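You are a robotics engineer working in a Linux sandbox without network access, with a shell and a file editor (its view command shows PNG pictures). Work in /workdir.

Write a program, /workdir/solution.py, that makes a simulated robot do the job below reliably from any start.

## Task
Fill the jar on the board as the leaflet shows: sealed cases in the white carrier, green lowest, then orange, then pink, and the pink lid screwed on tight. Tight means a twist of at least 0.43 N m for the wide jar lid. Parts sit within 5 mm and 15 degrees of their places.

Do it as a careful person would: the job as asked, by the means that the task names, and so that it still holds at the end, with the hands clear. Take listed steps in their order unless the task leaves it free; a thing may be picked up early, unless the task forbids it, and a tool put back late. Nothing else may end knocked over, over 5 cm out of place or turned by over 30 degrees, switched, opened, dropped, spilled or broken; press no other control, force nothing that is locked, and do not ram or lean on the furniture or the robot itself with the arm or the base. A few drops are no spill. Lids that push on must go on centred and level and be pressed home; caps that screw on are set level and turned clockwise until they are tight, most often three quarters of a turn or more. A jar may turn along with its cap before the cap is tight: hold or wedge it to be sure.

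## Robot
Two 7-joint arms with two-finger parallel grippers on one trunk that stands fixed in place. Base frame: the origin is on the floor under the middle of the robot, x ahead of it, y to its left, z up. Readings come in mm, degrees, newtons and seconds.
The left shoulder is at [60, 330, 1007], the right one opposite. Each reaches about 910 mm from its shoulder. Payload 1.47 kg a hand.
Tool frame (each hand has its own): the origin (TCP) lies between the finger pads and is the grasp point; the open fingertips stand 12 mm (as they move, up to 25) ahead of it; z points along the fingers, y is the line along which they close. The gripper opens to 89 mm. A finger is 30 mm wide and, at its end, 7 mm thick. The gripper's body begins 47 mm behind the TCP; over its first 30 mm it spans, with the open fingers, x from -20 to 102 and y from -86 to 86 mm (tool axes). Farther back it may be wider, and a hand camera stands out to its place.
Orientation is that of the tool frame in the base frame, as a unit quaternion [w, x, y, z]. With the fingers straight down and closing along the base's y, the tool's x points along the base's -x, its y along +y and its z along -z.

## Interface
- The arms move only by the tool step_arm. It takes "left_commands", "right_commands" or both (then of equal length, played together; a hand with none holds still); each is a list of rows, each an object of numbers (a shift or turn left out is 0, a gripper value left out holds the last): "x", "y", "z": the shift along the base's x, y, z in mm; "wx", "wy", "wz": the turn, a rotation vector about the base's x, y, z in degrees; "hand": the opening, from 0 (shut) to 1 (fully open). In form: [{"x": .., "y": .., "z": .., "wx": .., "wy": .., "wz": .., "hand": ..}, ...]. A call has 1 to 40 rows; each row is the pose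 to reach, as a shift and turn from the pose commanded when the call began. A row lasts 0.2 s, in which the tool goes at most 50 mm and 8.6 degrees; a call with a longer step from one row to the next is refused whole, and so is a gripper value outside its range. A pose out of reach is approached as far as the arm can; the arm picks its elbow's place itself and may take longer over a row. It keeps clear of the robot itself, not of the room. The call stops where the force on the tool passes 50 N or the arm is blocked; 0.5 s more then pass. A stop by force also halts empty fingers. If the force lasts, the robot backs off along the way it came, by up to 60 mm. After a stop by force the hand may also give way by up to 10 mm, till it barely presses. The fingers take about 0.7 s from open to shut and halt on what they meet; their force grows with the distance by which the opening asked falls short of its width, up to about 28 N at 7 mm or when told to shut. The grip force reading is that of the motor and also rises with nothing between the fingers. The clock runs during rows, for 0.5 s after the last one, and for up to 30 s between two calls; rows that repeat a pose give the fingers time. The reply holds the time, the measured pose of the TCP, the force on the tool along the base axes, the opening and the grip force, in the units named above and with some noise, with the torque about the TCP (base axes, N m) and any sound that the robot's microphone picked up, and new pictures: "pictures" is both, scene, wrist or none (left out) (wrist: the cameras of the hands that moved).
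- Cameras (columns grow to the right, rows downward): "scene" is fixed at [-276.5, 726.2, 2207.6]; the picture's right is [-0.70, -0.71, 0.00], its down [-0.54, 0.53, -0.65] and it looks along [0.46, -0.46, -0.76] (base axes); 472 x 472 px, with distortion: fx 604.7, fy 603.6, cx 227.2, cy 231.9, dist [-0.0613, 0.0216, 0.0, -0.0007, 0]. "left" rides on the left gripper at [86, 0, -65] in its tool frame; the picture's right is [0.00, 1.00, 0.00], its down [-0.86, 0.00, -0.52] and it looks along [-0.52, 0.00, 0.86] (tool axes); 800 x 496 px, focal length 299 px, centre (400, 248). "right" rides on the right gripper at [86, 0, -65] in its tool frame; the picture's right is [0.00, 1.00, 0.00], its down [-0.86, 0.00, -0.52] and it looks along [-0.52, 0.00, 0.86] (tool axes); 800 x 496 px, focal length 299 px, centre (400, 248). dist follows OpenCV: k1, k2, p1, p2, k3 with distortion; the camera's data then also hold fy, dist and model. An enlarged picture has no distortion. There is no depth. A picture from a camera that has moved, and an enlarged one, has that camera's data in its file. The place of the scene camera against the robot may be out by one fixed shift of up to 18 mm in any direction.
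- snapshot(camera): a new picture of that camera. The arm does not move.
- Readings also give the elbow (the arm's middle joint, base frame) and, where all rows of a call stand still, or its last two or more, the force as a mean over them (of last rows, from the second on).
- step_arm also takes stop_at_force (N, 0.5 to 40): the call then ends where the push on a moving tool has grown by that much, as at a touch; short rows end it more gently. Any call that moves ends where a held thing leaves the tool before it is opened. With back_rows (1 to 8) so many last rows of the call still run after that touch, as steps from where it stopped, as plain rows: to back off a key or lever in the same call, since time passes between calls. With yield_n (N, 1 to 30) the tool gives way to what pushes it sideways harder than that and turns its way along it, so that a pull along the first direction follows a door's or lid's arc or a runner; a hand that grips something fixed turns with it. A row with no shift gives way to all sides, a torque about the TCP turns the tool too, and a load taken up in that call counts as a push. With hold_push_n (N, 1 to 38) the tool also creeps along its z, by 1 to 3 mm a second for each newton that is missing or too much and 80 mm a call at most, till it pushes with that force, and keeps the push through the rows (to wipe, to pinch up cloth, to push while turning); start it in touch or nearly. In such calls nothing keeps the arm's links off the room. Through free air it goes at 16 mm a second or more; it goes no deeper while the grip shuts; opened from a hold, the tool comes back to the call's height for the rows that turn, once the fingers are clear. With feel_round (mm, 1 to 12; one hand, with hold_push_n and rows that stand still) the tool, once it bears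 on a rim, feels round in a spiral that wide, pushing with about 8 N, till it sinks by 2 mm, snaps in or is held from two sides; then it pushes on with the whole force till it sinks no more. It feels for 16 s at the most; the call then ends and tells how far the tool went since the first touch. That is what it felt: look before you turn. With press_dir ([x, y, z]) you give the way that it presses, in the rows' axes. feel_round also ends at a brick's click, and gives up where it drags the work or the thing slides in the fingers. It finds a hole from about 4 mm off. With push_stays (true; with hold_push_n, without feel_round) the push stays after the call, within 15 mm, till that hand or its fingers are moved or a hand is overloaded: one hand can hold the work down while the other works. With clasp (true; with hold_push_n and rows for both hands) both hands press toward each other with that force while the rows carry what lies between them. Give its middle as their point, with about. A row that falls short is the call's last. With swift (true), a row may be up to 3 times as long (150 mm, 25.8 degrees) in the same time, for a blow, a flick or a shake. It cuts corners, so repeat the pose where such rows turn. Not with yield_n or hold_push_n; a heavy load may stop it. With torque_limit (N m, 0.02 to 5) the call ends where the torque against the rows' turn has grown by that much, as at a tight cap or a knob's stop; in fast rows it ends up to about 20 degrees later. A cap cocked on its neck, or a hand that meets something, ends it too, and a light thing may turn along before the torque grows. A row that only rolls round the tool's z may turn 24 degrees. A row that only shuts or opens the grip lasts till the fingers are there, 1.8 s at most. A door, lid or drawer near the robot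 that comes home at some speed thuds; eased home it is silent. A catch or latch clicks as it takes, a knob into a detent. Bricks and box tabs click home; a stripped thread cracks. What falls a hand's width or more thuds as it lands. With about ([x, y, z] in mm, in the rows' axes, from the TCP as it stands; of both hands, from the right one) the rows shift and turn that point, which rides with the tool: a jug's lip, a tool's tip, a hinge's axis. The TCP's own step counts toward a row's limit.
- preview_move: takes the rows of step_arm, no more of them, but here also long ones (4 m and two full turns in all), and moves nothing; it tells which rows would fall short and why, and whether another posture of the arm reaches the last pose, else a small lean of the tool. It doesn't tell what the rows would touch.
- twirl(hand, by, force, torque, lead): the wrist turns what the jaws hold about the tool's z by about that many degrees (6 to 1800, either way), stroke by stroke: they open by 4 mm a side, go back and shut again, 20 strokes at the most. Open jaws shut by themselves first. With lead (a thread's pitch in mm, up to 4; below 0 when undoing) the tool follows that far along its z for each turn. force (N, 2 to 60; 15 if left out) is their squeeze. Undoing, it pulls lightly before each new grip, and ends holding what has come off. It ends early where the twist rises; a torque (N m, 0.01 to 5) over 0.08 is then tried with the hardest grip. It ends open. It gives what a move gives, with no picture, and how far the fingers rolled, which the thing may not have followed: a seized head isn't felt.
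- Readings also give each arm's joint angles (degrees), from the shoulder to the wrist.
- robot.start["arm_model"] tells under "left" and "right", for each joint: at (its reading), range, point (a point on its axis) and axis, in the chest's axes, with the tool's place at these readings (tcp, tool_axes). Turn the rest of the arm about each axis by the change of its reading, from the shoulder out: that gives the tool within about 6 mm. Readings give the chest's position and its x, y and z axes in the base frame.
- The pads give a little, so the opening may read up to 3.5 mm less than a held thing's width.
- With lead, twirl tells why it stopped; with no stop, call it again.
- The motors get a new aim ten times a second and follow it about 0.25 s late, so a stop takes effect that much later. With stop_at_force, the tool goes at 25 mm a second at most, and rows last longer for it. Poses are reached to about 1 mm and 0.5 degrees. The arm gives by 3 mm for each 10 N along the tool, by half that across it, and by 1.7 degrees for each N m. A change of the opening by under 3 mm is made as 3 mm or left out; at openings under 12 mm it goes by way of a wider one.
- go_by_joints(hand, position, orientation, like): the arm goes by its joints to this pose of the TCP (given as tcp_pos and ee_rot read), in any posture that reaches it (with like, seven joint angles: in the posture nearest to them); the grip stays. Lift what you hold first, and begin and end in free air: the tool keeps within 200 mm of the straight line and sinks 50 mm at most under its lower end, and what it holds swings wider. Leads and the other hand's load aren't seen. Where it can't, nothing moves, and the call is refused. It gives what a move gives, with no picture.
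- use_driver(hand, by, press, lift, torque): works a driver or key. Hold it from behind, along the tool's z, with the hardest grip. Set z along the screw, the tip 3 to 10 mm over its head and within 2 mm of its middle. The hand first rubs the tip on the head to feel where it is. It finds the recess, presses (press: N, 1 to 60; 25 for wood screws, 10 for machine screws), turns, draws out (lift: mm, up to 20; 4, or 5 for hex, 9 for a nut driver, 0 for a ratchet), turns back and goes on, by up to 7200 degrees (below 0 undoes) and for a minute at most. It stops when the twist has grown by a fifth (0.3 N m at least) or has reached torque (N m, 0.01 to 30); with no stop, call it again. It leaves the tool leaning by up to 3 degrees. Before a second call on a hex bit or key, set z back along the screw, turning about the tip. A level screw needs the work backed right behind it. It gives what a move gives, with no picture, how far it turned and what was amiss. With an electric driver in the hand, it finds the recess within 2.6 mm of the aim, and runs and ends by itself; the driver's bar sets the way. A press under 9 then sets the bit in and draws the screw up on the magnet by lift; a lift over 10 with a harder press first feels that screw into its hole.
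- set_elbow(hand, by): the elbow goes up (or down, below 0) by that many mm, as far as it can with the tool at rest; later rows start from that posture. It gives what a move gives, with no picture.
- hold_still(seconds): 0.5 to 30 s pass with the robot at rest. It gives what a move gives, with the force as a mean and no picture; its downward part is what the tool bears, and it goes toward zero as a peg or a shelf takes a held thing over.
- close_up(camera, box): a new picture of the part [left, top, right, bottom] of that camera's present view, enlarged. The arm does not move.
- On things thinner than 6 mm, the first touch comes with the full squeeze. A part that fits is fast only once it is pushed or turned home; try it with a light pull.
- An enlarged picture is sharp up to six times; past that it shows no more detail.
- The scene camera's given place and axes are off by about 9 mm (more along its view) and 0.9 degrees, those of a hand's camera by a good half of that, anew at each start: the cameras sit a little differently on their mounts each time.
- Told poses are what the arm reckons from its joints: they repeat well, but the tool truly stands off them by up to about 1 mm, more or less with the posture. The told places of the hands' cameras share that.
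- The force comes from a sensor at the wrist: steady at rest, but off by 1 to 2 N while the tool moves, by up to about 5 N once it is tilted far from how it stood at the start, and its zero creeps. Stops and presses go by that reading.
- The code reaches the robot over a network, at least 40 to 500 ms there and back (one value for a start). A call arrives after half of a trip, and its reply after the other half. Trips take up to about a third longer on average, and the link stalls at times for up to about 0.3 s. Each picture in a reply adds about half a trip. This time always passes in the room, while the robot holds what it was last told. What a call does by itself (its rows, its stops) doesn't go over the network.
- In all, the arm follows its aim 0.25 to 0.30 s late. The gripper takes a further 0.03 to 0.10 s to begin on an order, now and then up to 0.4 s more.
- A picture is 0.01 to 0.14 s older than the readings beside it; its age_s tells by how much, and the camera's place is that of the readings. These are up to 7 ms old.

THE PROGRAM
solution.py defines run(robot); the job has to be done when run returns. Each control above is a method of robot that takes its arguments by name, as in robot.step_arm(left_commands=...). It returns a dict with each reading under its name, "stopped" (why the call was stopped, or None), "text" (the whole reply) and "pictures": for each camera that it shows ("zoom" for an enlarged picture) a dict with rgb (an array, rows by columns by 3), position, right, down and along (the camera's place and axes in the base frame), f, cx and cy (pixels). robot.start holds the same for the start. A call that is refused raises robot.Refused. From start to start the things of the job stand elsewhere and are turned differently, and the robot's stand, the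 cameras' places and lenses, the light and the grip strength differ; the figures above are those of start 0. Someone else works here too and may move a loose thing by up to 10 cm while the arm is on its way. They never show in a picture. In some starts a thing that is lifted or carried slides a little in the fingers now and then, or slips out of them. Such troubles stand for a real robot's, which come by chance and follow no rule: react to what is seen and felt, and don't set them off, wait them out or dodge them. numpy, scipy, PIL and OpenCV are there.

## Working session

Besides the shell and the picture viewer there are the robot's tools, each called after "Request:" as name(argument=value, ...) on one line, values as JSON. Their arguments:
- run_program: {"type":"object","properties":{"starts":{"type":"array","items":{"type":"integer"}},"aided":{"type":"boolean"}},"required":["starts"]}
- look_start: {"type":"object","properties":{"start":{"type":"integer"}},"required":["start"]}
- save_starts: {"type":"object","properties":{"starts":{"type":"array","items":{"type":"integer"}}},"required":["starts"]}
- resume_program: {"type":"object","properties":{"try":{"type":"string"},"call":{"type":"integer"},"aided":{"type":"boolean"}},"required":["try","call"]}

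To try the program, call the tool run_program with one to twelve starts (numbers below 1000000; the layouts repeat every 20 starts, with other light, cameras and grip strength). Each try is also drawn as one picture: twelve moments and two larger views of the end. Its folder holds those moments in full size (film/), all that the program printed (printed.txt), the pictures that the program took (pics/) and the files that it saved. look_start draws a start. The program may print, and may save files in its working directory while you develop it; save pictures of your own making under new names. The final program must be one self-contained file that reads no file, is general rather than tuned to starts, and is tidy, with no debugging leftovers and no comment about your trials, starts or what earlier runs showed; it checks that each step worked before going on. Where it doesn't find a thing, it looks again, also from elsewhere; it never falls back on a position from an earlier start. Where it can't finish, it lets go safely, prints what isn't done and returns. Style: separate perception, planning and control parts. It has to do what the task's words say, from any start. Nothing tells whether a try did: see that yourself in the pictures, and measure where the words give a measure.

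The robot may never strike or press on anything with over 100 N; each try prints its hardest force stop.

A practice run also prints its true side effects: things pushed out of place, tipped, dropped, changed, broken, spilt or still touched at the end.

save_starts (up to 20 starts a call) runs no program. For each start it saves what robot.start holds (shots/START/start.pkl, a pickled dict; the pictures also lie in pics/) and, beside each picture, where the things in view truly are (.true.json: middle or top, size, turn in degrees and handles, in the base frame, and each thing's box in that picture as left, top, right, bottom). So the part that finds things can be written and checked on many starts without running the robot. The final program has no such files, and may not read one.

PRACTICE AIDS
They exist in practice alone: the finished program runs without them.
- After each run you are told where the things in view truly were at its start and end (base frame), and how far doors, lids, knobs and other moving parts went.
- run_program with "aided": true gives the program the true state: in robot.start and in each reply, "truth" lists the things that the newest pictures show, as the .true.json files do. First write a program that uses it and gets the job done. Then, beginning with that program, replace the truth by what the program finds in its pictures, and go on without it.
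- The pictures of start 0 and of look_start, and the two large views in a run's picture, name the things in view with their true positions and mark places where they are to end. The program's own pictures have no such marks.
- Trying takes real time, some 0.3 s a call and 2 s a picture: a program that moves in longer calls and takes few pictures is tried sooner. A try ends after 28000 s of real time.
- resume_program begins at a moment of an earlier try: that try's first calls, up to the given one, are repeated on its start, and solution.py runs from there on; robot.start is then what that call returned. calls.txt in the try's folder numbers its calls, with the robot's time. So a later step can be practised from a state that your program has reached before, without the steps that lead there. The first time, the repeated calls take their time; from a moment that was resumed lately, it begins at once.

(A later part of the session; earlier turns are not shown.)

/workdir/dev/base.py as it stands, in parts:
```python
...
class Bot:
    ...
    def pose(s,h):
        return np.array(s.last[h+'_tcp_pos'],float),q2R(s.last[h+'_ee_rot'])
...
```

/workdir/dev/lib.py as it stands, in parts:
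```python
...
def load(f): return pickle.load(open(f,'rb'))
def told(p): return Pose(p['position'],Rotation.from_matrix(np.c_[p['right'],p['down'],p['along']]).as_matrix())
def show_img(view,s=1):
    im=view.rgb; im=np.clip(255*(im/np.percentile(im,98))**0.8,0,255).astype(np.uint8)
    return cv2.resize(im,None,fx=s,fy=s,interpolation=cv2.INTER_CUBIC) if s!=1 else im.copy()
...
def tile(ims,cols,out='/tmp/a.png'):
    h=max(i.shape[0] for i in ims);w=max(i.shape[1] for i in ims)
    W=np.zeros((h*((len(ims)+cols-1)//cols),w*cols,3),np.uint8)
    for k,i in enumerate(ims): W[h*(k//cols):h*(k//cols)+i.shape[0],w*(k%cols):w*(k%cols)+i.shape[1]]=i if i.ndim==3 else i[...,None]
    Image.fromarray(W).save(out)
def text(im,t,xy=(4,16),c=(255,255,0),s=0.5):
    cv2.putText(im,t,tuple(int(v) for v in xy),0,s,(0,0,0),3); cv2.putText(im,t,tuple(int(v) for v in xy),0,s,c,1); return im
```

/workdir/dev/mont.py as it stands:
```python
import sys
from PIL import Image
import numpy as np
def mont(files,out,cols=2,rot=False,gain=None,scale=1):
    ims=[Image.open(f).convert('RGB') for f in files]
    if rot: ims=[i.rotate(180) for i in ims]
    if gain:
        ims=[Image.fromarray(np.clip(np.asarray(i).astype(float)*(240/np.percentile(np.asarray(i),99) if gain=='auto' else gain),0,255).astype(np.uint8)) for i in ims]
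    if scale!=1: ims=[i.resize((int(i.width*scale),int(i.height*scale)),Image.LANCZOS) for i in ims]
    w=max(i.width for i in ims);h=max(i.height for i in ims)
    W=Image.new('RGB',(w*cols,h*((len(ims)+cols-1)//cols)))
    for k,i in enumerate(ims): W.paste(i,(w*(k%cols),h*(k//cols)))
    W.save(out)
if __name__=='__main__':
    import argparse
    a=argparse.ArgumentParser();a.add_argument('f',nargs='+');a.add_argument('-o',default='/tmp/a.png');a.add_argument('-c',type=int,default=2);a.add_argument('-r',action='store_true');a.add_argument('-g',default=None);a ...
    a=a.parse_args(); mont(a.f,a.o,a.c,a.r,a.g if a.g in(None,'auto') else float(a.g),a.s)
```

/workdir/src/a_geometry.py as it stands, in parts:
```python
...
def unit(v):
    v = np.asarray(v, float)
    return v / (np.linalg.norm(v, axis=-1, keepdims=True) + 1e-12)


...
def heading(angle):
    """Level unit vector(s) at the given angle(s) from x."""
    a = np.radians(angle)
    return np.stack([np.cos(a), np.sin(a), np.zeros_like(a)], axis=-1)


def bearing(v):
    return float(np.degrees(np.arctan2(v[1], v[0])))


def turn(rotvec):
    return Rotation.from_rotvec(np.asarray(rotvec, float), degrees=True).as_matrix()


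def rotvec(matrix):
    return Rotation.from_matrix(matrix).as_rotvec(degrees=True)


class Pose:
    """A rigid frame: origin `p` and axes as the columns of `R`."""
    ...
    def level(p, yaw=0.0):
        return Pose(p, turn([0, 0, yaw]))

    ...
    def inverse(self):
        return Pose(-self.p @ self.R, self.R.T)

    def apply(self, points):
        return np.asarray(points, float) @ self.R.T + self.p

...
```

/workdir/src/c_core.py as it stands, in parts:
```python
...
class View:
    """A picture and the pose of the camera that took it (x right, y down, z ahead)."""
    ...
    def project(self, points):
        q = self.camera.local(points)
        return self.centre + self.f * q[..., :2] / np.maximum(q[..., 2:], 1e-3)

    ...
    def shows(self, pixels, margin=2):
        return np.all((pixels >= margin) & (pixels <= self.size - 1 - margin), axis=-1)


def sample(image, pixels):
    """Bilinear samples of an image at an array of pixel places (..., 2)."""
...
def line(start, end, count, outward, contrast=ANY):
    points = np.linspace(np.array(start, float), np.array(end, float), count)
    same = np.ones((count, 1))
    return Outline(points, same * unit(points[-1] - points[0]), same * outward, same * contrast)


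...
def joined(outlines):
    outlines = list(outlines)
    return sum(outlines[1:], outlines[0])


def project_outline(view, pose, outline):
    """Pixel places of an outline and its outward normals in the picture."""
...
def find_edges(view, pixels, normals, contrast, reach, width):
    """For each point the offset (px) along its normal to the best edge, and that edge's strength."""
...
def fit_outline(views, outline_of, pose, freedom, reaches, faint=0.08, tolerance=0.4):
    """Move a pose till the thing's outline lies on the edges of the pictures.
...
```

View /tmp/a.png

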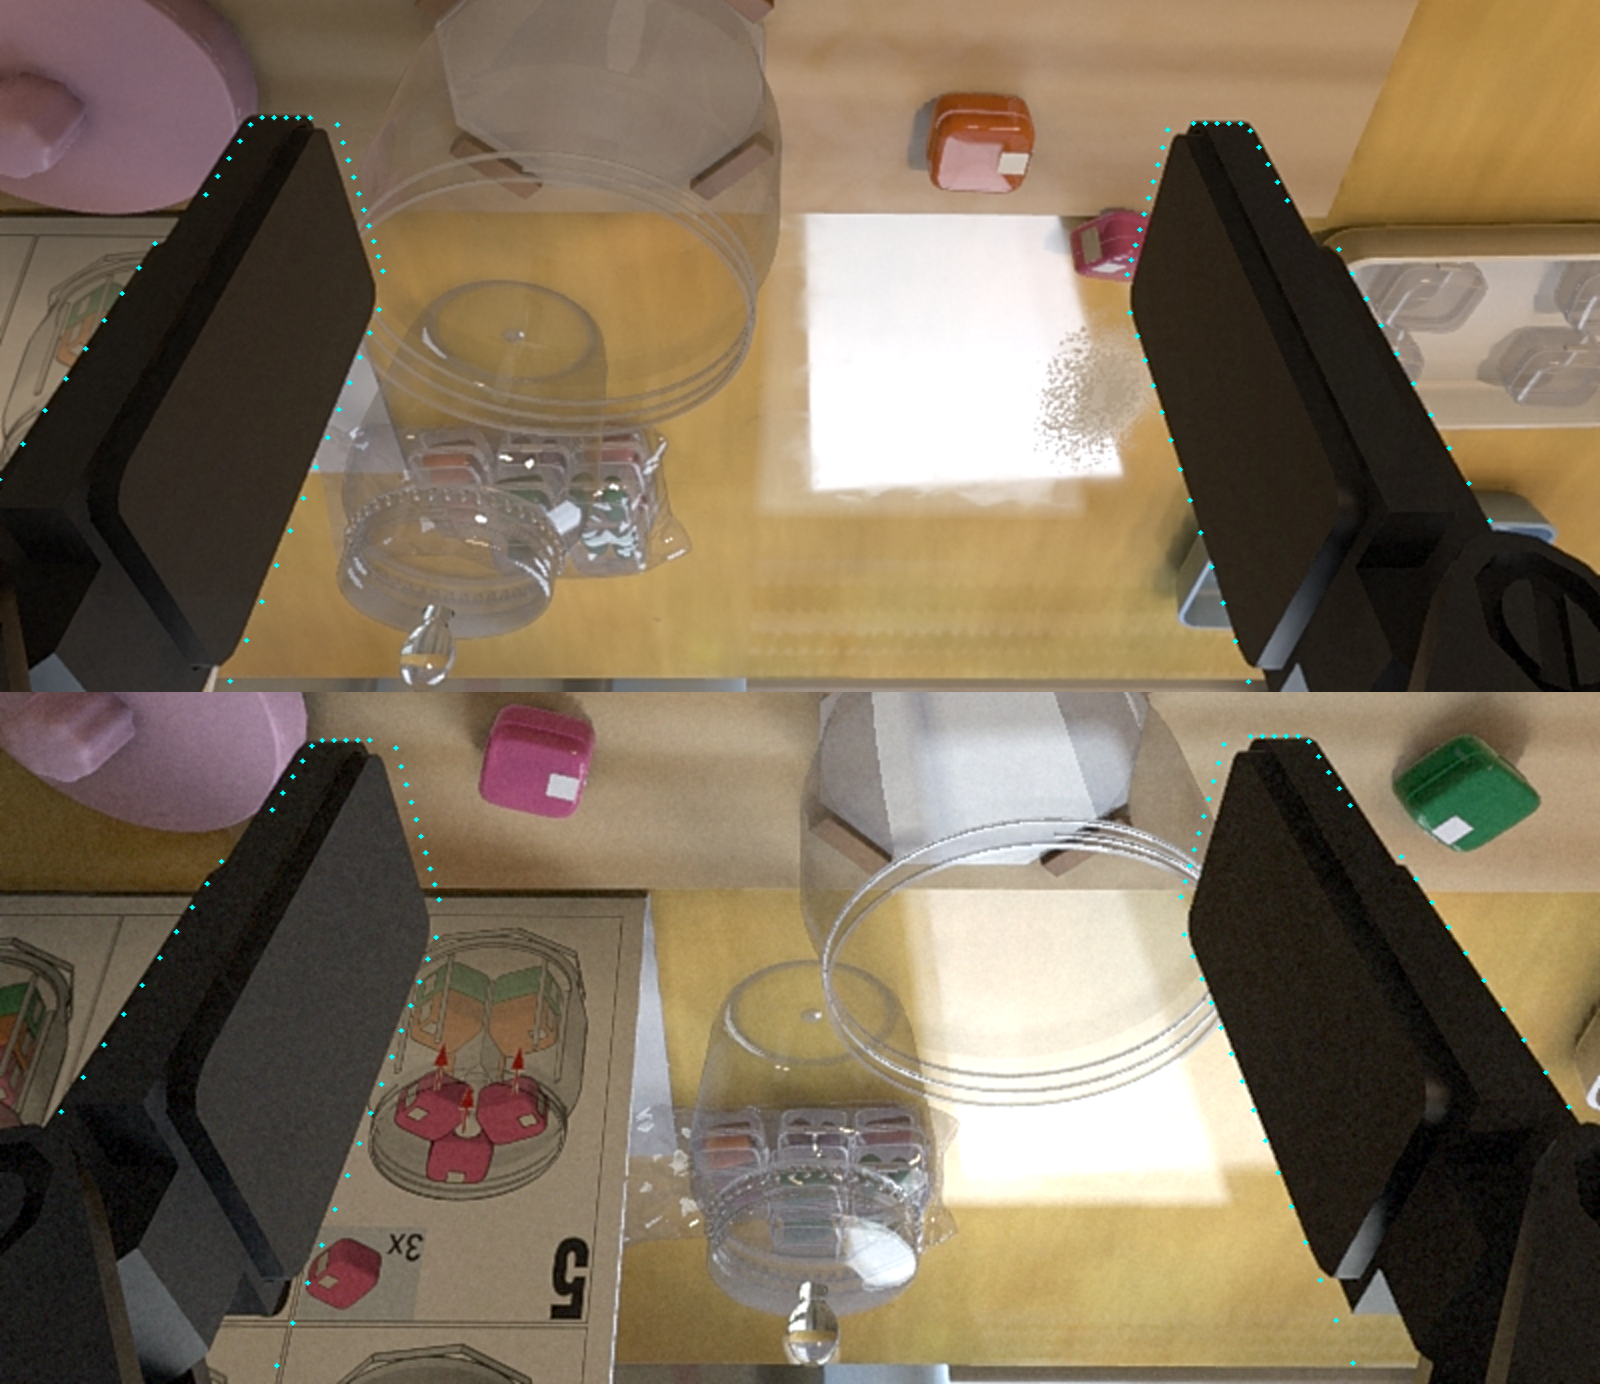

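```bash
cd /workdir; cat > dev/learn_fingers.py <<'E'
exec(open('/workdir/dev/lib.py').read())
from scipy.optimize import least_squares
from scipy.sparse import lil_matrix
ba=load('/workdir/dev/ba.pkl')
# nominal mount from told data
Ms=[]
for n in range(40):
    s=load(f'/workdir/shots/{n}/start.pkl')
    for h in('left','right'):
        q=s[h+'_ee_rot']; T=Pose(s[h+'_tcp_pos'],Rotation.from_quat([*q[1:],q[0]]).as_matrix())
        M=T.inverse()*told(s['pictures'][h]); Ms.append(np.r_[M.p,M.R[:,2],M.R[:,0]])
print(np.round(np.mean(Ms,0),4).tolist(),np.round(np.std(Ms,0),4).tolist())
a=unit(np.mean(Ms,0)[3:6]*[1,0,1])
NOM=Pose(np.mean(Ms,0)[:3]*[1,0,1],np.c_[[0,1,0],np.cross(a,[0,1,0]),a])
E0=np.array([[[9,45,11],[-10,45,11]],[[-15,45,5],[-15,45,-23]],[[15,51.4,8],[15,51.4,0]],[[8,58.4,-2],[8,58.4,-19]],[[14,47.5,11],[14,50.3,11]]],float)
CNT=[12,16,8,12,4]; OUT=[[0,-1,.3],[-.3,-1,0],[.3,1,0],[.3,1,0],[1,0,1]]
def model(E): return joined(line(e[0]*[1,s,1],e[1]*[1,s,1],n,np.array(o)*[1,s,1],BRIGHTER) for s in(1,-1) for e,n,o in zip(E,CNT,OUT))
def coarse(v,ol):
    g=cv2.GaussianBlur(v.log.mean(2),(0,0),1.0)
    px,n=project_outline(v,Pose(),ol)
    best=np.zeros(3)
    for rng,st,d in((12,1.5,4),(2,.5,2)):
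        r=np.arange(-rng,rng+.1,st); S=best+np.stack(np.meshgrid(r,r,r),-1).reshape(-1,3)
        P=v.project(ol.points[None]+S[:,None])
        sc=np.clip(sample(g,P+d*n)-sample(g,P-d*n),-0.7,0.7).mean(1)
        best=S[sc.argmax()]
    return Pose(best)
data=[]
for n in range(40):
    s=load(f'/workdir/shots/{n}/start.pkl')
    for h in('left','right'): data.append((f'{n}{h}',[View(s['pictures'][h],NOM)],None))
for (d,h),x in ba.items():
    data.append((d+h,[View(load(f'/workdir/{d}/{h}_{k}.pkl'),NOM) for k in('s0','s1','ba0')],x))
E=E0.copy()
poses=[coarse(vs[0],model(E)) for _,vs,_ in data]
def corr(pose): # camera-frame correction
    C=NOM.inverse()*pose.inverse()*NOM; return np.r_[C.p,rotvec(C.R)]
def topose(x): return (NOM*Pose(x[:3],turn(x[3:]))*NOM.inverse()).inverse()
for it in range(3):
    ol=model(E); obs=[];X=[];sup=[]
    for k,(nm,vs,x) in enumerate(data):
        f=fit_outline(vs,lambda v,p:ol,poses[k],[5,5,5,.35,.35,.35],[1.5,1,.7],faint=0.15,tolerance=0.2); poses[k]=f.pose; sup.append(f.support)
        o=[]
        for v in vs:
            px,n=project_outline(v,f.pose,ol); off,st=find_edges(v,px,n,ol.contrast,4 if it==0 else 2,1.5)
            o.append((px+off[:,None]*n,n,(st>0.15)*v.shows(px)))
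        obs.append(o); X.append(np.r_[corr(f.pose),0])
    good=[k for k in range(len(data)) if sup[k]>0.6*np.median(sup)]
    print('support',np.percentile(sup,[5,25,50,75]),len(good))
    def mkE(t):
        E=E0.copy(); E[:4,:,1]+=t[:8].reshape(4,2); E[4,:,2]+=t[8]; E[0,:,2]+=t[9]; E[1,:,0]+=t[10]; E[2,:,0]+=t[11];E[3,:,0]+=t[12]; E[4,:,0]+=t[13]; return E
    def res(t):
        ol=model(mkE(t)); out=[t[:14]/2]
        for j,k in enumerate(good):
            x=t[14+7*j:21+7*j]; v=data[k][1][0]; px=v.project(topose(x[:6]).apply(ol.points))
            for q,n,w in obs[k]:
                r=(((px-q)*n).sum(1)+x[6])*w/0.3; out.append(np.sign(r)*np.sqrt(2*np.log1p(r*r/2))/2)
            out.append((x[:6]/[3,3,3,.35,.35,.35]) if data[k][2] is None else (x[:6]-data[k][2])/[.5,.5,.5,.1,.1,.1]); out.append(x[6:]/0.4)
        return np.concatenate(out)
    t0=np.r_[np.zeros(14) if it==0 else t[:14],np.concatenate([X[k] for k in good])]
    Sp=lil_matrix((len(res(t0)),len(t0)),dtype=int); Sp[:,:14]=1; i=14
    for j,k in enumerate(good):
        m=len(obs[k])*len(ol)+7; Sp[i:i+m,14+7*j:21+7*j]=1; i+=m
    t=least_squares(res,t0,jac_sparsity=Sp,x_scale='jac',max_nfev=25).x
    E=mkE(t); Xs=t[14:].reshape(-1,7)
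    for j,k in enumerate(good): poses[k]=topose(Xs[j,:6])
    print(np.round(E,2).tolist()); print('mean',Xs.mean(0),'std',Xs.std(0))
ol=model(E)
for nm,vs,x in data[-8:]:
    for v in vs:
        p=coarse(v,ol); f=fit_outline([v],lambda v,p:ol,p,[5,5,5,.35,.35,.35],[1.5,1,.7,.5],faint=0.15,tolerance=0.2)
        e=(f.pose.inverse()*topose(x)); print(nm,corr(f.pose)-x,'sup %.2f'%f.support,'err at z60',e.apply([0,0,60])-[0,0,60])
E
time python dev/learn_fingers.py
```

```text
[86.3357, -0.0606, -64.808, -0.5173, 0.0005, 0.8558, 0.0003, 1.0, -0.0004] [0.5642, 0.3917, 0.3037, 0.0007, 0.0011, 0.0004, 0.0011, 0.0, 0.001]
support [0.67 0.7  0.73 0.74] 88
[[[9.0, 44.09, 10.0], [-10.0, 44.14, 10.0]], [[-13.0, 43.93, 5.0], [-13.0, 43.86, -23.0]], [[16.33, 50.8, 8.0], [16.33, 50.83, 0.0]], [[8.96, 57.21, -2.0], [8.96, 57.33, -19.0]], [[15.72, 47.5, 9.65], [15.72, 50.3, 9.65]]]
mean [-0.02  0.15 -0.46  0.   -0.   -0.04  0.  ] std [2.73 2.78 5.15 0.19 0.25 0.28 0.19]
support [0.81 0.88 0.93 0.95] 88
[[[9.0, 43.78, 9.41], [-10.0, 43.84, 9.41]], [[-12.5, 43.7, 5.0], [-12.5, 43.62, -23.0]], [[16.92, 50.32, 8.0], [16.92, 50.38, 0.0]], [[9.62, 56.7, -2.0], [9.62, 56.83, -19.0]], [[16.21, 47.5, 9.04], [16.21, 50.3, 9.04]]]
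mean [ 0.02  0.2  -0.5   0.   -0.01 -0.03  0.  ] std [2.68 2.77 5.11 0.19 0.26 0.28 0.19]
support [0.79 0.88 0.92 0.94] 88
[[[9.0, 43.78, 9.42], [-10.0, 43.85, 9.42]], [[-12.53, 43.71, 5.0], [-12.53, 43.64, -23.0]], [[16.89, 50.27, 8.0], [16.89, 50.42, 0.0]], [[9.59, 56.7, -2.0], [9.59, 56.85, -19.0]], [[16.22, 47.5, 9.01], [16.22, 50.3, 9.01]]]
mean [ 0.02  0.2  -0.5   0.   -0.02 -0.03  0.  ] std [2.68 2.77 5.11 0.19 0.26 0.28 0.19]
runs/009_start25left [-0.08 -0.06 -0.43  0.12 -0.08  0.03] sup 0.94 err at z60 [ 0.52 -0.28 -0.16]
runs/009_start25left [ 0.07 -0.06 -0.46  0.1  -0.18  0.03] sup 0.94 err at z60 [ 0.5  -0.37 -0.24]
runs/009_start25left [-0.03 -0.1  -0.4   0.07 -0.12 -0.01] sup 0.94 err at z60 [ 0.43 -0.32 -0.2 ]
runs/009_start25right [ 0.09  0.05  0.25  0.07  0.08 -0.11] sup 0.92 err at z60 [-0.    0.34  0.3 ]
runs/009_start25right [ 0.04  0.19  0.34  0.08  0.16 -0.01] sup 0.84 err at z60 [-0.17  0.46  0.3 ]
runs/009_start25right [-0.01  0.05  0.13 -0.01  0.15 -0.08] sup 0.91 err at z60 [-0.11  0.42  0.08]
runs/009_start3left [ 1.5   0.24 -0.48  0.03 -0.55  0.36] sup 0.92 err at z60 [ 0.11 -0.03 -0.49]
runs/009_start3left [ 1.46  0.42 -0.63  0.08 -0.52  0.38] sup 0.92 err at z60 [ 0.15  0.01 -0.63]
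runs/009_start3left [ 1.51  0.43 -0.56  0.08 -0.59  0.29] sup 0.93 err at z60 [ 0.11 -0.12 -0.57]
runs/009_start3right [-0.2  -0.53  1.79 -0.05  0.08 -0.28] sup 0.84 err at z60 [-0.58  0.04  1.74]
runs/009_start3right [-0.25 -0.45  1.64 -0.08  0.1  -0.17] sup 0.73 err at z60 [-0.64  0.04  1.52]
runs/009_start3right [-0.08 -0.46  1.67 -0.07  0.06 -0.16] sup 0.89 err at z60 [-0.62  0.09  1.57]
runs/009_start28left [-0.8  -0.1  -0.39 -0.12  0.3  -0.25] sup 0.94 err at z60 [ 0.03  0.01 -0.46]
runs/009_start28left [-0.81 -0.15 -0.42 -0.16  0.32 -0.21] sup 0.94 err at z60 [-0.01  0.06 -0.52]
runs/009_start28left [-0.65 -0.08 -0.35 -0.13  0.22 -0.25] sup 0.94 err at z60 [-0.04 -0.04 -0.44]
runs/009_start28right [-0.47 -0.57  0.28 -0.11  0.09 -0.58] sup 0.76 err at z60 [ 0.07 -0.15  0.36]
runs/009_start28right [-0.28 -0.54  0.24 -0.13  0.02 -0.54] sup 0.73 err at z60 [ 0.02 -0.15  0.27]
runs/009_start28right [-0.06 -0.35  0.2  -0.18  0.01 -0.27] sup 0.86 err at z60 [-0.21  0.01  0.07]
runs/009_start14left [ 1.32 -0.29  1.03 -0.22 -0.47  0.23] sup 0.91 err at z60 [-0.74 -0.01  0.65]
runs/009_start14left [ 1.37 -0.15  0.84 -0.17 -0.48  0.28] sup 0.94 err at z60 [-0.65  0.01  0.5 ]
runs/009_start14left [ 1.22 -0.2   0.89 -0.2  -0.44  0.2 ] sup 0.94 err at z60 [-0.71 -0.02  0.52]
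runs/009_start14right [ 1.18  0.98 -0.33  0.57 -0.45  0.01] sup 0.89 err at z60 [ 0.61 -0.08  0.14]
runs/009_start14right [ 0.93  1.04 -0.25  0.51 -0.37  0.03] sup 0.89 err at z60 [ 0.4  -0.1   0.09]
runs/009_start14right [ 1.03  0.8  -0.19  0.41 -0.4   0.03] sup 0.91 err at z60 [ 0.33 -0.09  0.09]
real	0m59.217s
user	1m9.297s
sys	0m3.950s
```

```bash
cd /workdir; cat > src/d_calib.py <<'E'
# =====================================================================================
# Perception: where a hand's camera truly sits
# =====================================================================================

NOMINAL_MOUNT = Pose([86.3, 0.0, -64.8], turn([0, -31.15, 0]) @ turn([0, 0, 90]))

# Edges of a fully open finger as its camera sees them, in the tool frame: ends, points, way out.
FINGER_EDGES = (
    ((8.0, 44.9, 11.3), (-11.0, 44.9, 11.3), 12, (0, -1, 0.3)),
    ((-15.0, 44.8, 6.0), (-15.0, 44.75, -22.0), 16, (-0.3, -1, 0)),
    ((15.15, 51.55, 9.0), (15.15, 51.7, 1.6), 8, (0.3, 1, 0)),
    ((7.65, 58.1, -1.0), (7.65, 58.25, -17.5), 12, (0.3, 1, 0)),
    ((14.45, 48.0, 10.85), (14.45, 50.8, 10.85), 4, (1, 0, 1)),
)


def grid(*axes):
    return np.stack(np.meshgrid(*axes, indexing="ij"), axis=-1).reshape(-1, len(axes))


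def span(half, step):
    return np.arange(-round(half / step), round(half / step) + 1) * step


def measure_mount(pictures):
    """The camera's pose in the tool frame, from the outline of the open fingers in its pictures."""
    views = [View(picture, NOMINAL_MOUNT) for picture in pictures]
    outline = joined(line(np.multiply(a, mirror), np.multiply(b, mirror), count, np.multiply(out, mirror), BRIGHTER)
                     for mirror in ((1, 1, 1), (1, -1, 1)) for a, b, count, out in FINGER_EDGES)
    normals = project_outline(views[0], Pose(), outline)[1]
    shift = np.zeros(3)
    for across, along, step, gap in ((12, 20, 1.33, 4), (2, 3, 0.5, 2)):
        shifts = shift + grid(span(across, step), span(across, step), span(along, 1.5 * step)) @ NOMINAL_MOUNT.R.T
        pixels = views[0].project(outline.points + shifts[:, None])
        score = 0
        for view in views:
            grey = cv2.GaussianBlur(view.log.mean(2), (0, 0), 1.0)
            rise = sample(grey, pixels + gap * normals) - sample(grey, pixels - gap * normals)
            score = score + np.clip(rise, -0.7, 0.7).mean(1)
        shift = shifts[np.argmax(score)]
    fit = fit_outline(views, lambda view, pose: outline, Pose(shift), [5, 5, 5, 0.4, 0.4, 0.4],
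                      [1.5, 1.0, 0.7, 0.5], faint=0.15, tolerance=0.2)
    return Fit(fit.pose.inverse() * NOMINAL_MOUNT, fit.support)
E
cat >> dev/lib.py <<'E'
def qpose(p,q): return Pose(p,Rotation.from_quat([*q[1:],q[0]]).as_matrix())
_mounts={}
def mount_of(d,h):
    f=f'{d}/{h}_mount.pkl'
    if not os.path.exists(f):
        if os.path.exists(f'{d}/{h}_s0.pkl'): ps=[load(g) for g in (f'{d}/{h}_s0.pkl',f'{d}/{h}_s1.pkl') if os.path.exists(g)]
        else: ps=[load('/workdir/shots/%s/start.pkl'%d.split('start')[-1])['pictures'][h]]
        m=measure_mount(ps); pickle.dump((m.pose.p,m.pose.R),open(f,'wb'))
    return Pose(*load(f))
def dview(d,name,src='told'):
    p=load(f'{d}/{name}.pkl'); h=p['cam']
    T=told(p)*NOMINAL_MOUNT.inverse() if src=='told' else qpose(p[h+'_p'],p[h+'_q'])
    v=View(p,T*mount_of(d,h)); v.tool=T; return v
def truth(d,name): return [t for t in load(d+'/truth.pkl') if t['name']==name]
DS=['/workdir/runs/009_start%d'%n for n in(25,3,28,14)]
def rectify(v,pose,half,s=4,grid_=10,hy=None):
    hy=hy or half
    g=np.stack(np.meshgrid(np.arange(-half,half,1/s)+.5/s,-(np.arange(-hy,hy,1/s)+.5/s)),-1)
    im=sample(show_img(v),v.project(pose.apply(np.concatenate([g,g[...,:1]*0],-1)))).copy()
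    if grid_:
        o=im.copy()
        for k in range(-int(half//grid_),int(half//grid_)+1):
            x=int((half+k*grid_)*s); cv2.line(o,(x,0),(x,im.shape[0]),(0,255,255),1)
            if k%2==0: cv2.putText(im,str(k*grid_),(x-8,10),0,.35,(255,0,0),1)
        for k in range(-int(hy//grid_),int(hy//grid_)+1):
            y=int((hy-k*grid_)*s); cv2.line(o,(0,y),(im.shape[1],y),(0,255,255),1)
            if k%2==0: cv2.putText(im,str(k*grid_),(0,y+4),0,.35,(255,0,0),1)
        im=(im*.8+o*.2).astype(np.uint8)
    return im
E
cat > /tmp/t.py <<'E'
exec(open('/workdir/dev/lib.py').read())
print(NOMINAL_MOUNT.R)
t=time.time(); S=[]
for n in range(0,40,2):
    s=load(f'/workdir/shots/{n}/start.pkl')
    for h in('left','right'):
        m=measure_mount([s['pictures'][h]]); C=NOMINAL_MOUNT.inverse()*m.pose; S.append(np.r_[C.p,rotvec(C.R),m.support])
S=np.array(S); print(S.mean(0),S.std(0),S.min(0),S.max(0),time.time()-t)
ims=[]
for d in (DS[3],DS[1]):
    J=truth(d,'wide jar')[0]; print(J)
    for k in range(3):
        ims.append(rectify(dview(d,f'jar{k}'),Pose.level([*J['centre'][:2],761 if k<2 else 769],45),70,s=3.8))
tile(ims,3)
E
python /tmp/t.py
```

```text
[[ 0.   -0.86 -0.52]
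 [ 1.    0.    0.  ]
 [ 0.   -0.52  0.86]]
[-0.22  0.19 -0.66  0.04  0.01 -0.    0.9 ] [3.12 2.87 5.19 0.09 0.16 0.25 0.06] [ -6.77  -6.87 -11.68  -0.2   -0.27  -0.67   0.72] [ 6.4   6.39 12.32  0.24  0.35  0.55  0.96] 9.615092039108276
{'name': 'wide jar', 'centre': [437.0, 60.0, 810.0], 'size': [126.0, 126.0, 98.0], 'yaw': -90.0, 'tilt': 0, 'foot_top_z': [761.0, 859.0]}
{'name': 'wide jar', 'centre': [487.0, 60.0, 810.0], 'size': [126.0, 126.0, 98.0], 'yaw': -90.0, 'tilt': 0, 'foot_top_z': [761.0, 859.0]}
```

View /tmp/a.png

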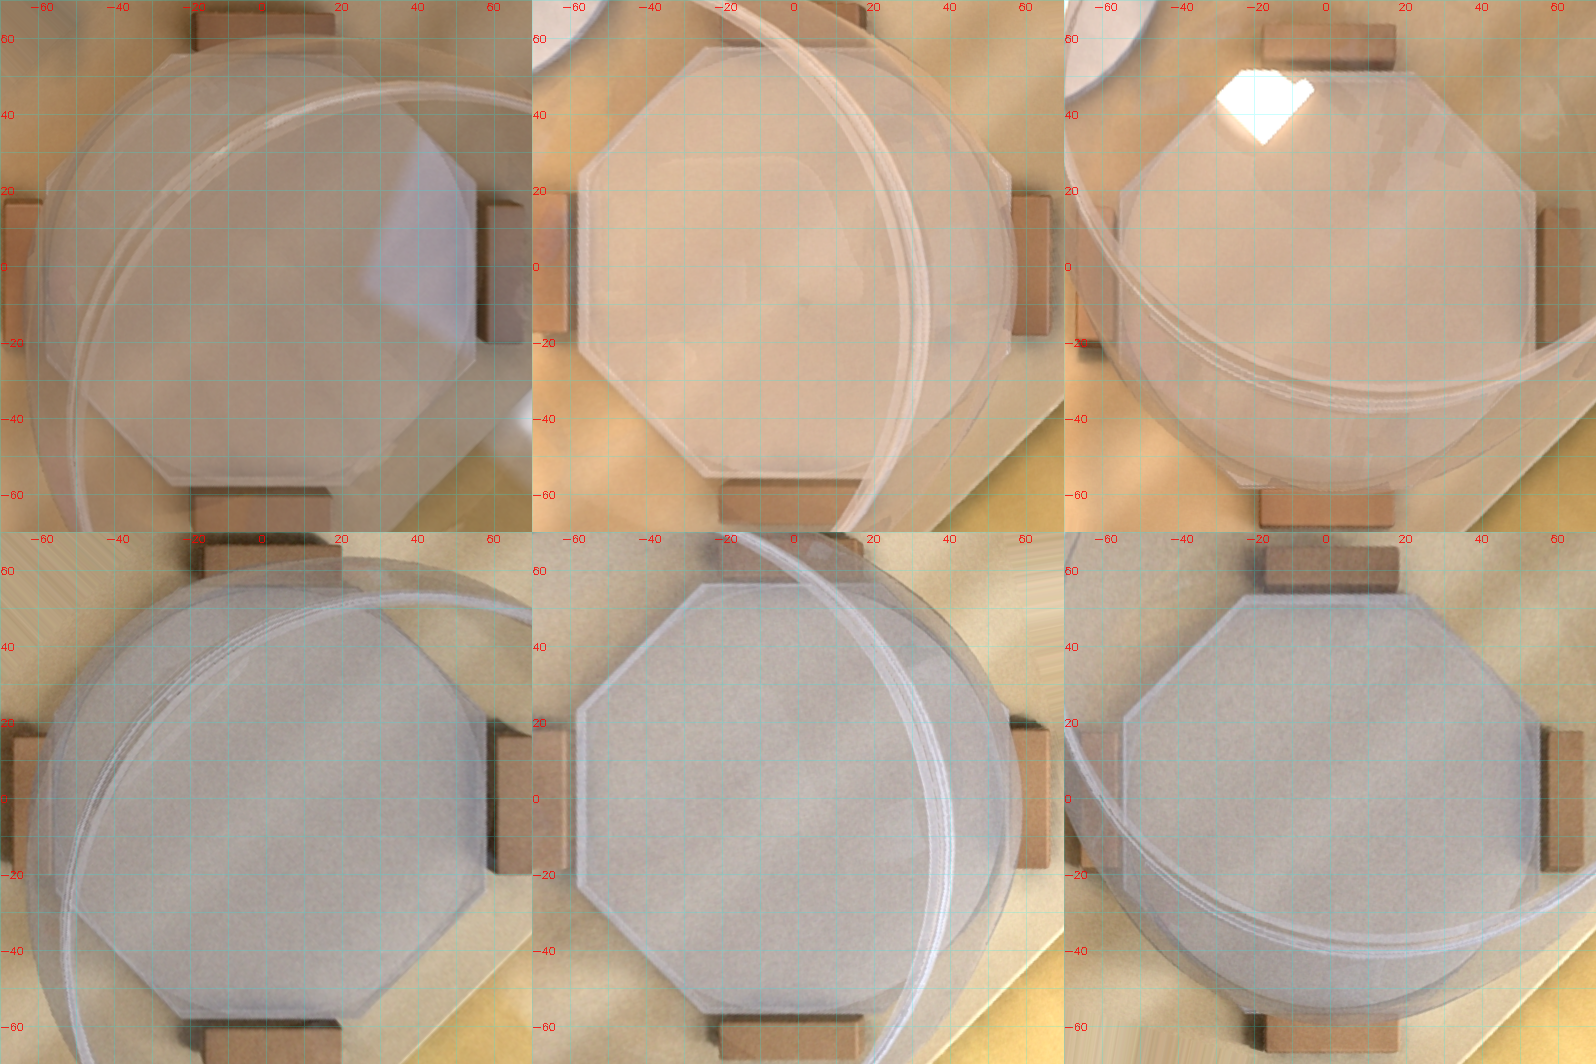

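```bash
cd /workdir; cat > /tmp/t.py <<'E'
exec(open('/workdir/dev/lib.py').read())
ims=[]
for d in DS:
    J=truth(d,'wide jar')[0]
    for k in range(2):
        v=dview(d,f'jar{k}'); c=np.array([*J['centre'][:2],859]); b=bearing(v.camera.p-c)
        a=b+np.linspace(-180,180,760); r=np.arange(64,46,-0.1)
        P=c+r[:,None,None]*heading(a)[None]
        im=sample(show_img(v),v.project(P)).copy()
        for rr in(50,54,58,62):
            im[int((64-rr)*10),::6]=(255,0,0); text(im,str(rr),(2,(64-rr)*10+4),s=.35)
        ims.append(im)
tile(ims,2)
E
python /tmp/t.py; cp /tmp/a.png /tmp/b.png;  python dev/mont.py runs/009_start14/jar0.png runs/009_start3/jar1.png runs/009_start25/car0.png runs/009_start28/car1.png runs/009_start14/lid0.png runs/009_start3/lid1.png -c 2 -g auto -o /tmp/a.png
```

```text
(no output)
```

View /tmp/b.png

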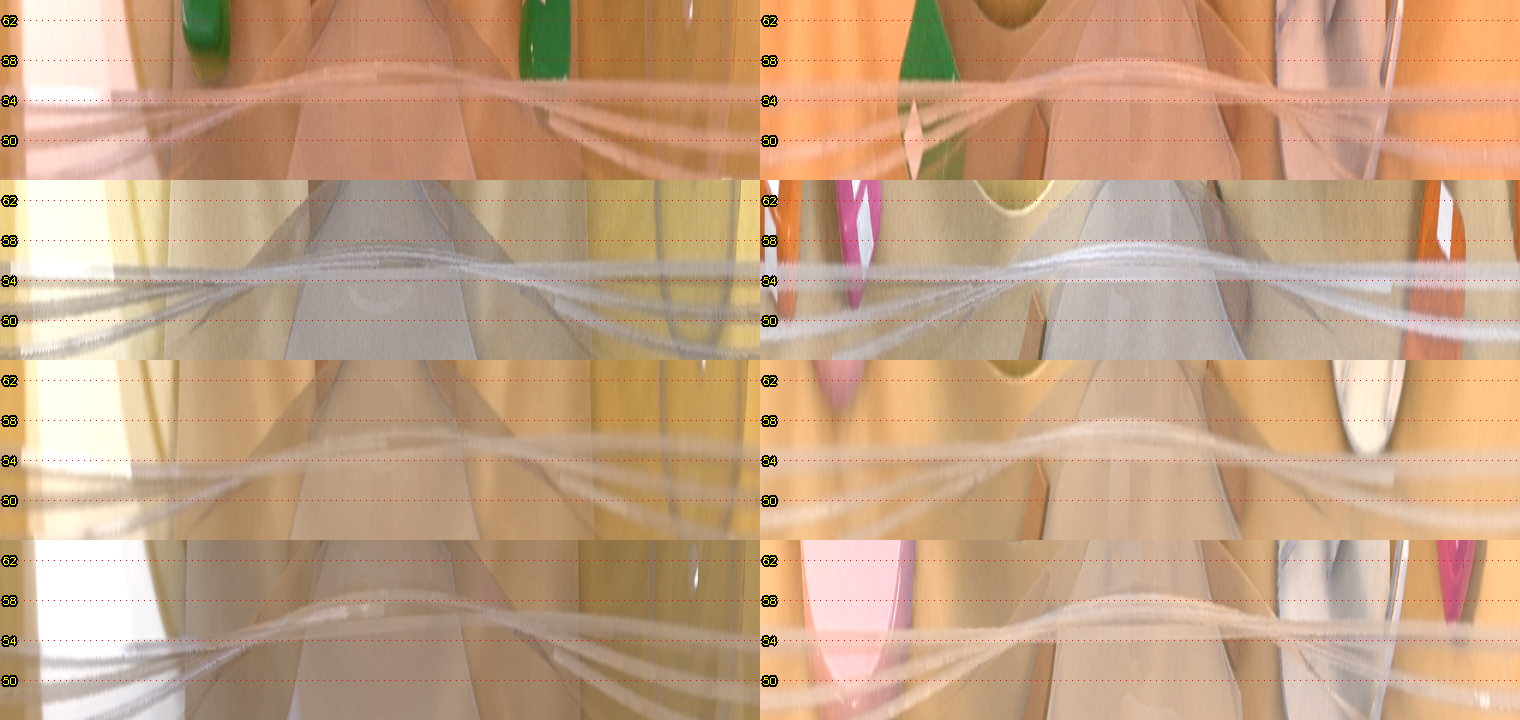

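View /tmp/a.png

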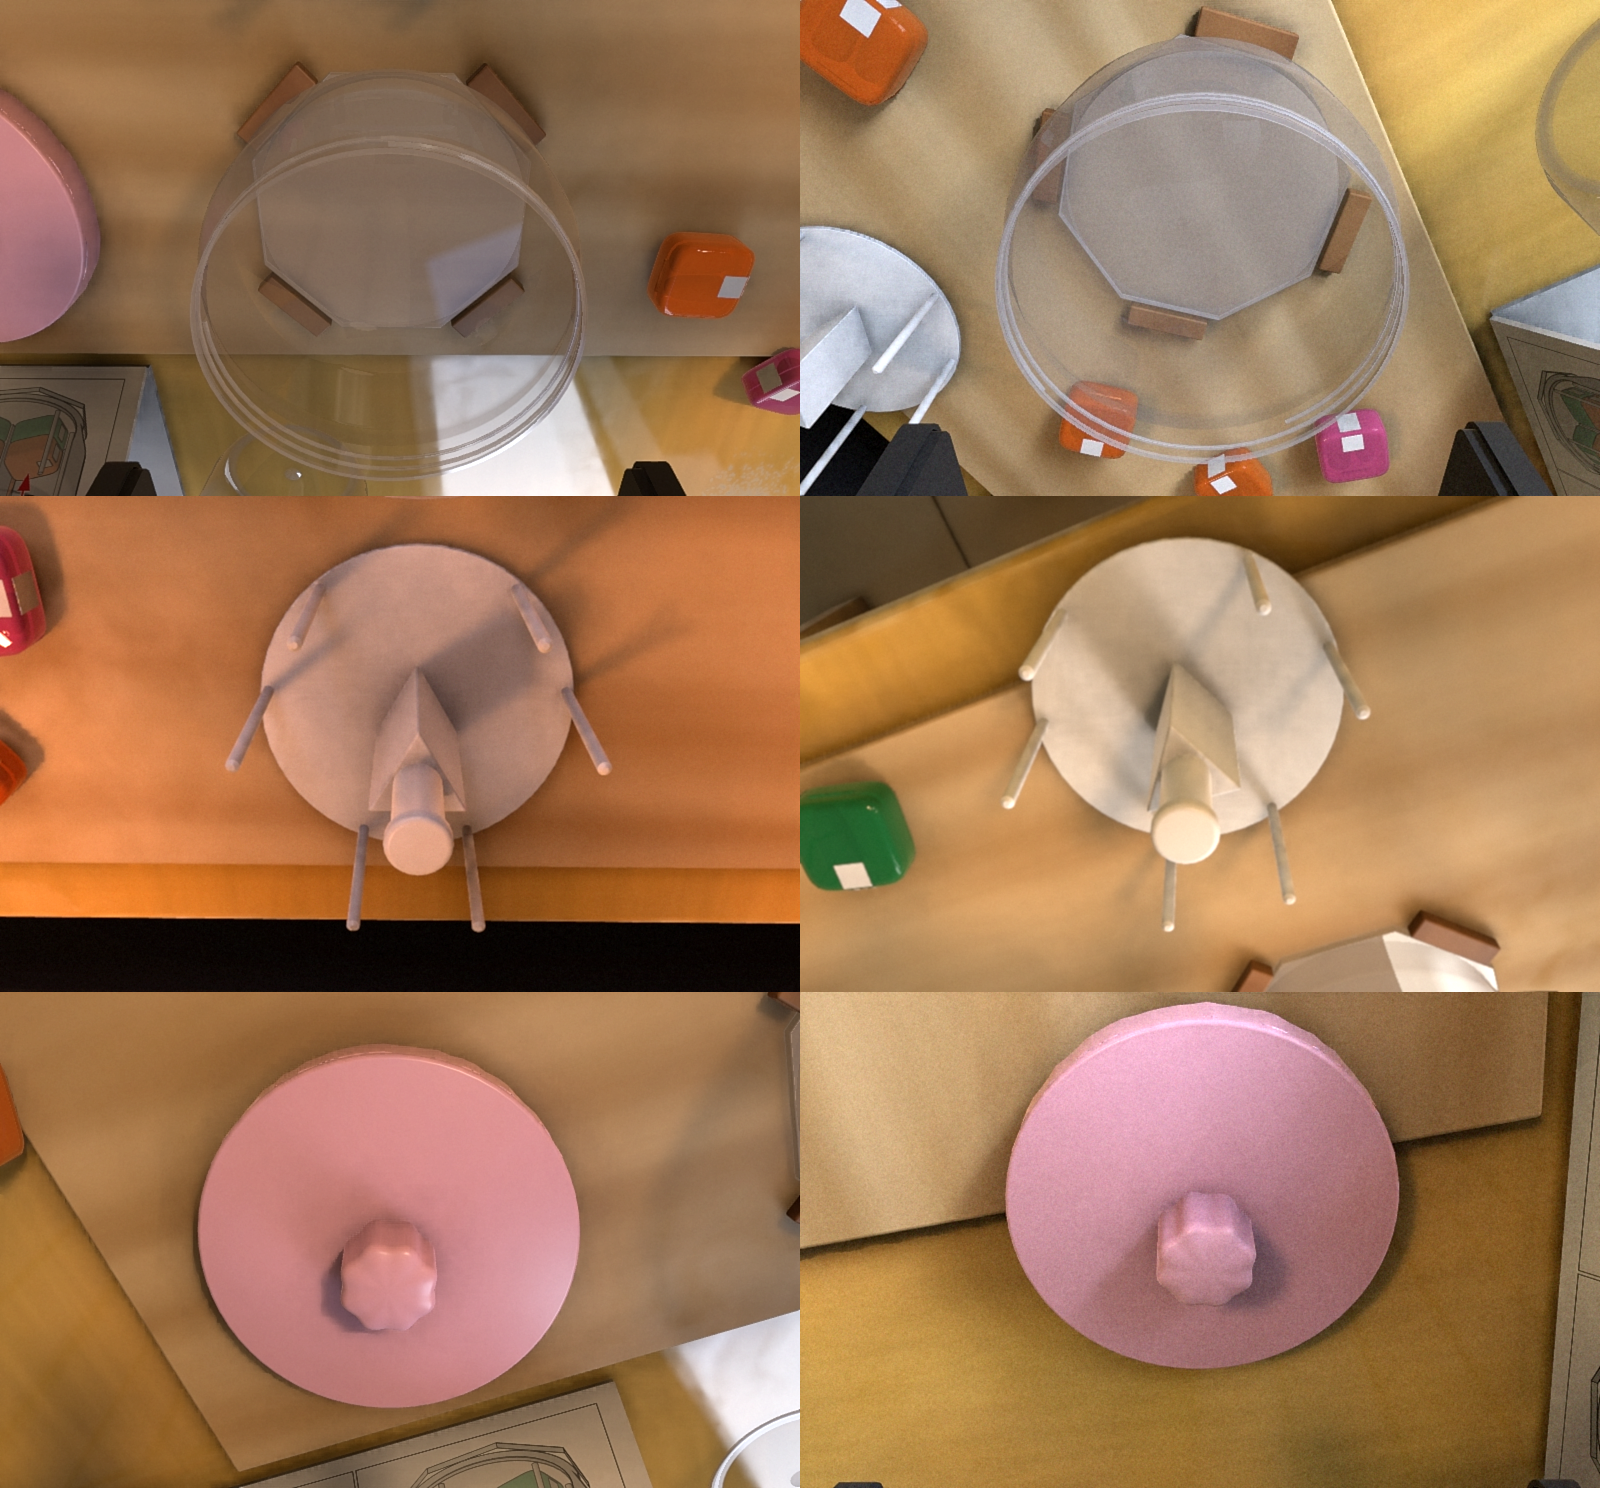

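```bash
cd /workdir; python - <<'E'
import json
t=json.load(open('shots/3/pics/000_left.true.json'))
print(type(t)); 
for x in (t if isinstance(t,list) else t['things'] if 'things' in t else t.items())[:30]: print(x)
E
```

```text
<class 'dict'>
{'name': 'case carrier', 'centre': [312.0, 87.0, 805.0], 'size': [101.0, 101.0, 89.0], 'yaw': 89.0, 'tilt': 0, 'foot_top_z': [761.0, 850.0], 'box': [191, 0, 324, 110]}
{'name': 'sealed case', 'centre': [501.0, 232.0, 770.0], 'size': [35.0, 35.0, 18.0], 'yaw': 52.0, 'tilt': 0, 'foot_top_z': [761.0, 779.0], 'box': [396, 204, 429, 237]}
{'name': 'sealed case', 'centre': [425.0, 241.0, 770.0], 'size': [35.0, 35.0, 18.0], 'yaw': -141.0, 'tilt': 0, 'foot_top_z': [761.0, 779.0], 'box': [403, 144, 440, 183]}
{'name': 'sealed case', 'centre': [276.0, -55.0, 765.0], 'size': [35.0, 35.0, 18.0], 'yaw': -79.0, 'tilt': 20, 'foot_top_z': [749.0, 780.0], 'box': [88, 0, 141, 30]}
{'name': 'sealed case', 'centre': [413.0, 172.0, 770.0], 'size': [35.0, 35.0, 18.0], 'yaw': 108.0, 'tilt': 0, 'foot_top_z': [761.0, 779.0], 'box': [345, 134, 380, 172]}
{'name': 'sealed case', 'centre': [384.0, -14.0, 770.0], 'size': [35.0, 35.0, 18.0], 'yaw': -46.0, 'tilt': 0, 'foot_top_z': [761.0, 779.0], 'box': [170, 104, 217, 147]}
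{'name': 'sealed case', 'centre': [421.0, -88.0, 770.0], 'size': [35.0, 35.0, 18.0], 'yaw': -178.0, 'tilt': 0, 'foot_top_z': [761.0, 779.0], 'box': [117, 143, 165, 176]}
{'name': 'sealed case', 'centre': [478.0, 353.0, 765.0], 'size': [35.0, 35.0, 18.0], 'yaw': 109.0, 'tilt': 22, 'foot_top_z': [749.0, 782.0], 'box': [490, 187, 519, 220]}
{'name': 'sealed case', 'centre': [487.0, -94.0, 770.0], 'size': [35.0, 35.0, 18.0], 'yaw': 163.0, 'tilt': 0, 'foot_top_z': [761.0, 779.0], 'box': [140, 195, 178, 227]}
{'name': 'sealed case', 'centre': [284.0, 194.0, 767.0], 'size': [35.0, 35.0, 18.0], 'yaw': 125.0, 'tilt': 27, 'foot_top_z': [748.0, 786.0], 'box': [355, 0, 402, 44]}
{'name': 'wide jar lid', 'centre': [455.0, -231.0, 780.0], 'size': [120.0, 120.0, 42.0], 'yaw': 97.0, 'tilt': 9, 'foot_top_z': [749.0, 812.0], 'box': [0, 135, 96, 233]}
{'name': 'wide jar', 'centre': [487.0, 60.0, 810.0], 'size': [126.0, 126.0, 98.0], 'yaw': -90.0, 'tilt': 0, 'foot_top_z': [761.0, 859.0], 'box': [195, 166, 327, 289]}
{'name': 'jar board', 'centre': [427.0, 60.0, 759.0], 'size': [560.0, 270.0, 18.0], 'yaw': -90.0, 'tilt': 0, 'foot_top_z': [750.0, 768.0], 'box': [0, 24, 525, 256]}
{'name': 'jar lid', 'centre': [655.0, 2.0, 859.0], 'size': [79.0, 79.0, 44.0], 'yaw': -160.0, 'tilt': 0, 'foot_top_z': [837.0, 881.0], 'box': [212, 322, 236, 350]}
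{'name': 'case lid', 'centre': [603.0, 392.0, 769.0], 'handles': [[585.0, 394.0, 766.0]], 'moves': 'turns', 'axis': [0.1, 0.99, 0.0], 'pivot': [621.0, 390.0, 764.0], 'now': -0.0, 'shut_open': [0.0, 170.0], 'box': [501, 270, 529, 291]}
{'name': 'spare case', 'centre': [603.0, 392.0, 759.0], 'size': [35.0, 35.0, 10.0], 'yaw': -96.0, 'tilt': 0, 'foot_top_z': [754.0, 764.0], 'box': [500, 267, 527, 289]}
```

```bash
cd /workdir; cat >> dev/lib.py <<'E'
def shot_truth(n):
    T={}
    for m in (n%20,n%20+20):
        for c in('scene','left','right'):
            t=json.load(open(f'/workdir/shots/{m}/pics/000_{c}.true.json'))
            for x in t['things']:
                k=(x['name'],)+tuple(np.round(x['centre']))
                if not any(k[0]==o[0] and np.linalg.norm(np.subtract(k[1:],o[1:]))<5 for o in T): T[k]=x
    return list(T.values())
def shot_view(n,h):
    s=load(f'/workdir/shots/{n}/start.pkl'); f=f'/workdir/shots/{n}/{h}_mount.pkl'
    if not os.path.exists(f):
        m=measure_mount([s['pictures'][h]]); pickle.dump((m.pose.p,m.pose.R),open(f,'wb'))
    T=qpose(s[h+'_tcp_pos'],s[h+'_ee_rot']); v=View(s['pictures'][h],T*Pose(*load(f))); v.tool=T; return v
E
cat > /tmp/t.py <<'E'
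exec(open('/workdir/dev/lib.py').read())
import matplotlib; matplotlib.use('Agg'); import matplotlib.pyplot as plt
print(json.load(open('/workdir/shots/3/pics/000_left.true.json')).keys())
pts=[];B=[]
def col(v,P):
    px=v.project(P); ok=v.shows(px)&(px[:,1]<300)
    if ok.mean()<0.5: return None
    return np.median(sample(v.log,px[ok]),0)
g=grid(span(10,4),span(10,4),[0])
for n in range(40):
    T=shot_truth(n)
    for h in('left','right'):
        v=shot_view(n,h); b=[t for t in T if t['name']=='jar board'][0]['centre']; c=np.array([b[0],b[1],761])
        P=c+grid(span(120,8),span(260,8),[0]); px=v.project(P); ok=v.shows(px)&(px[:,1]<300)
        if ok.sum()<200: continue
        ref=np.median(sample(v.log,px[ok]),0); B.append(ref)
        def add(kind,P):
            x=col(v,P)
            if x is not None: pts.append((kind,*(x-ref)))
        for t in T:
            C=np.array(t['centre'])
            if t['name']=='sealed case': add('case',C+g+9*UP)
            if t['name']=='wide jar lid':
                for a in (0,90,180,270): add('lid',C+35*heading(a)+g-3*UP)
            if t['name']=='case carrier':
                for a in (0,90,180,270): add('car',C+30*heading(a)+g*.7-40*UP)
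            if t['name']=='wide jar':
                for a in (45,135,225,315): add('chock',C+62*heading(a)+g*.2-42*UP)
                add('foot',C+g-45*UP)
        for d in([0,330,-11],[0,-330,-11],[160,60,-11],[-150,200,-11]): add('table',c+d+g)
        for d in grid([-100,0,100],[-200,-100,100,200],[0]): add('board',c+d+g)
fig,ax=plt.subplots(1,2,figsize=(18,9))
for k,cl in dict(board='tan',table='y',foot='c',car='b',chock='k',lid='m',case='r').items():
    X=np.array([p[1:] for p in pts if p[0]==k]); ax[0].scatter(X[:,0]-X[:,1],X[:,2]-X[:,1],c=cl,s=6,label=k); ax[1].scatter(X[:,0]-X[:,1],X.mean(1),c=cl,s=6)
B=np.array(B); ax[0].legend(); ax[0].grid(); ax[1].grid(); print('ref',np.percentile(np.c_[B[:,0]-B[:,1],B[:,2]-B[:,1],np.exp(B[:,1])],[0,10,50,90,100],axis=0))
plt.tight_layout(); plt.savefig('/tmp/a.png',dpi=85)
E
python /tmp/t.py
```

```text
Traceback (most recent call last):
  File "/tmp/t.py", line 2, in <module>
    import matplotlib; matplotlib.use('Agg'); import matplotlib.pyplot as plt
    ^^^^^^^^^^^^^^^^^
ModuleNotFoundError: No module named 'matplotlib'
```

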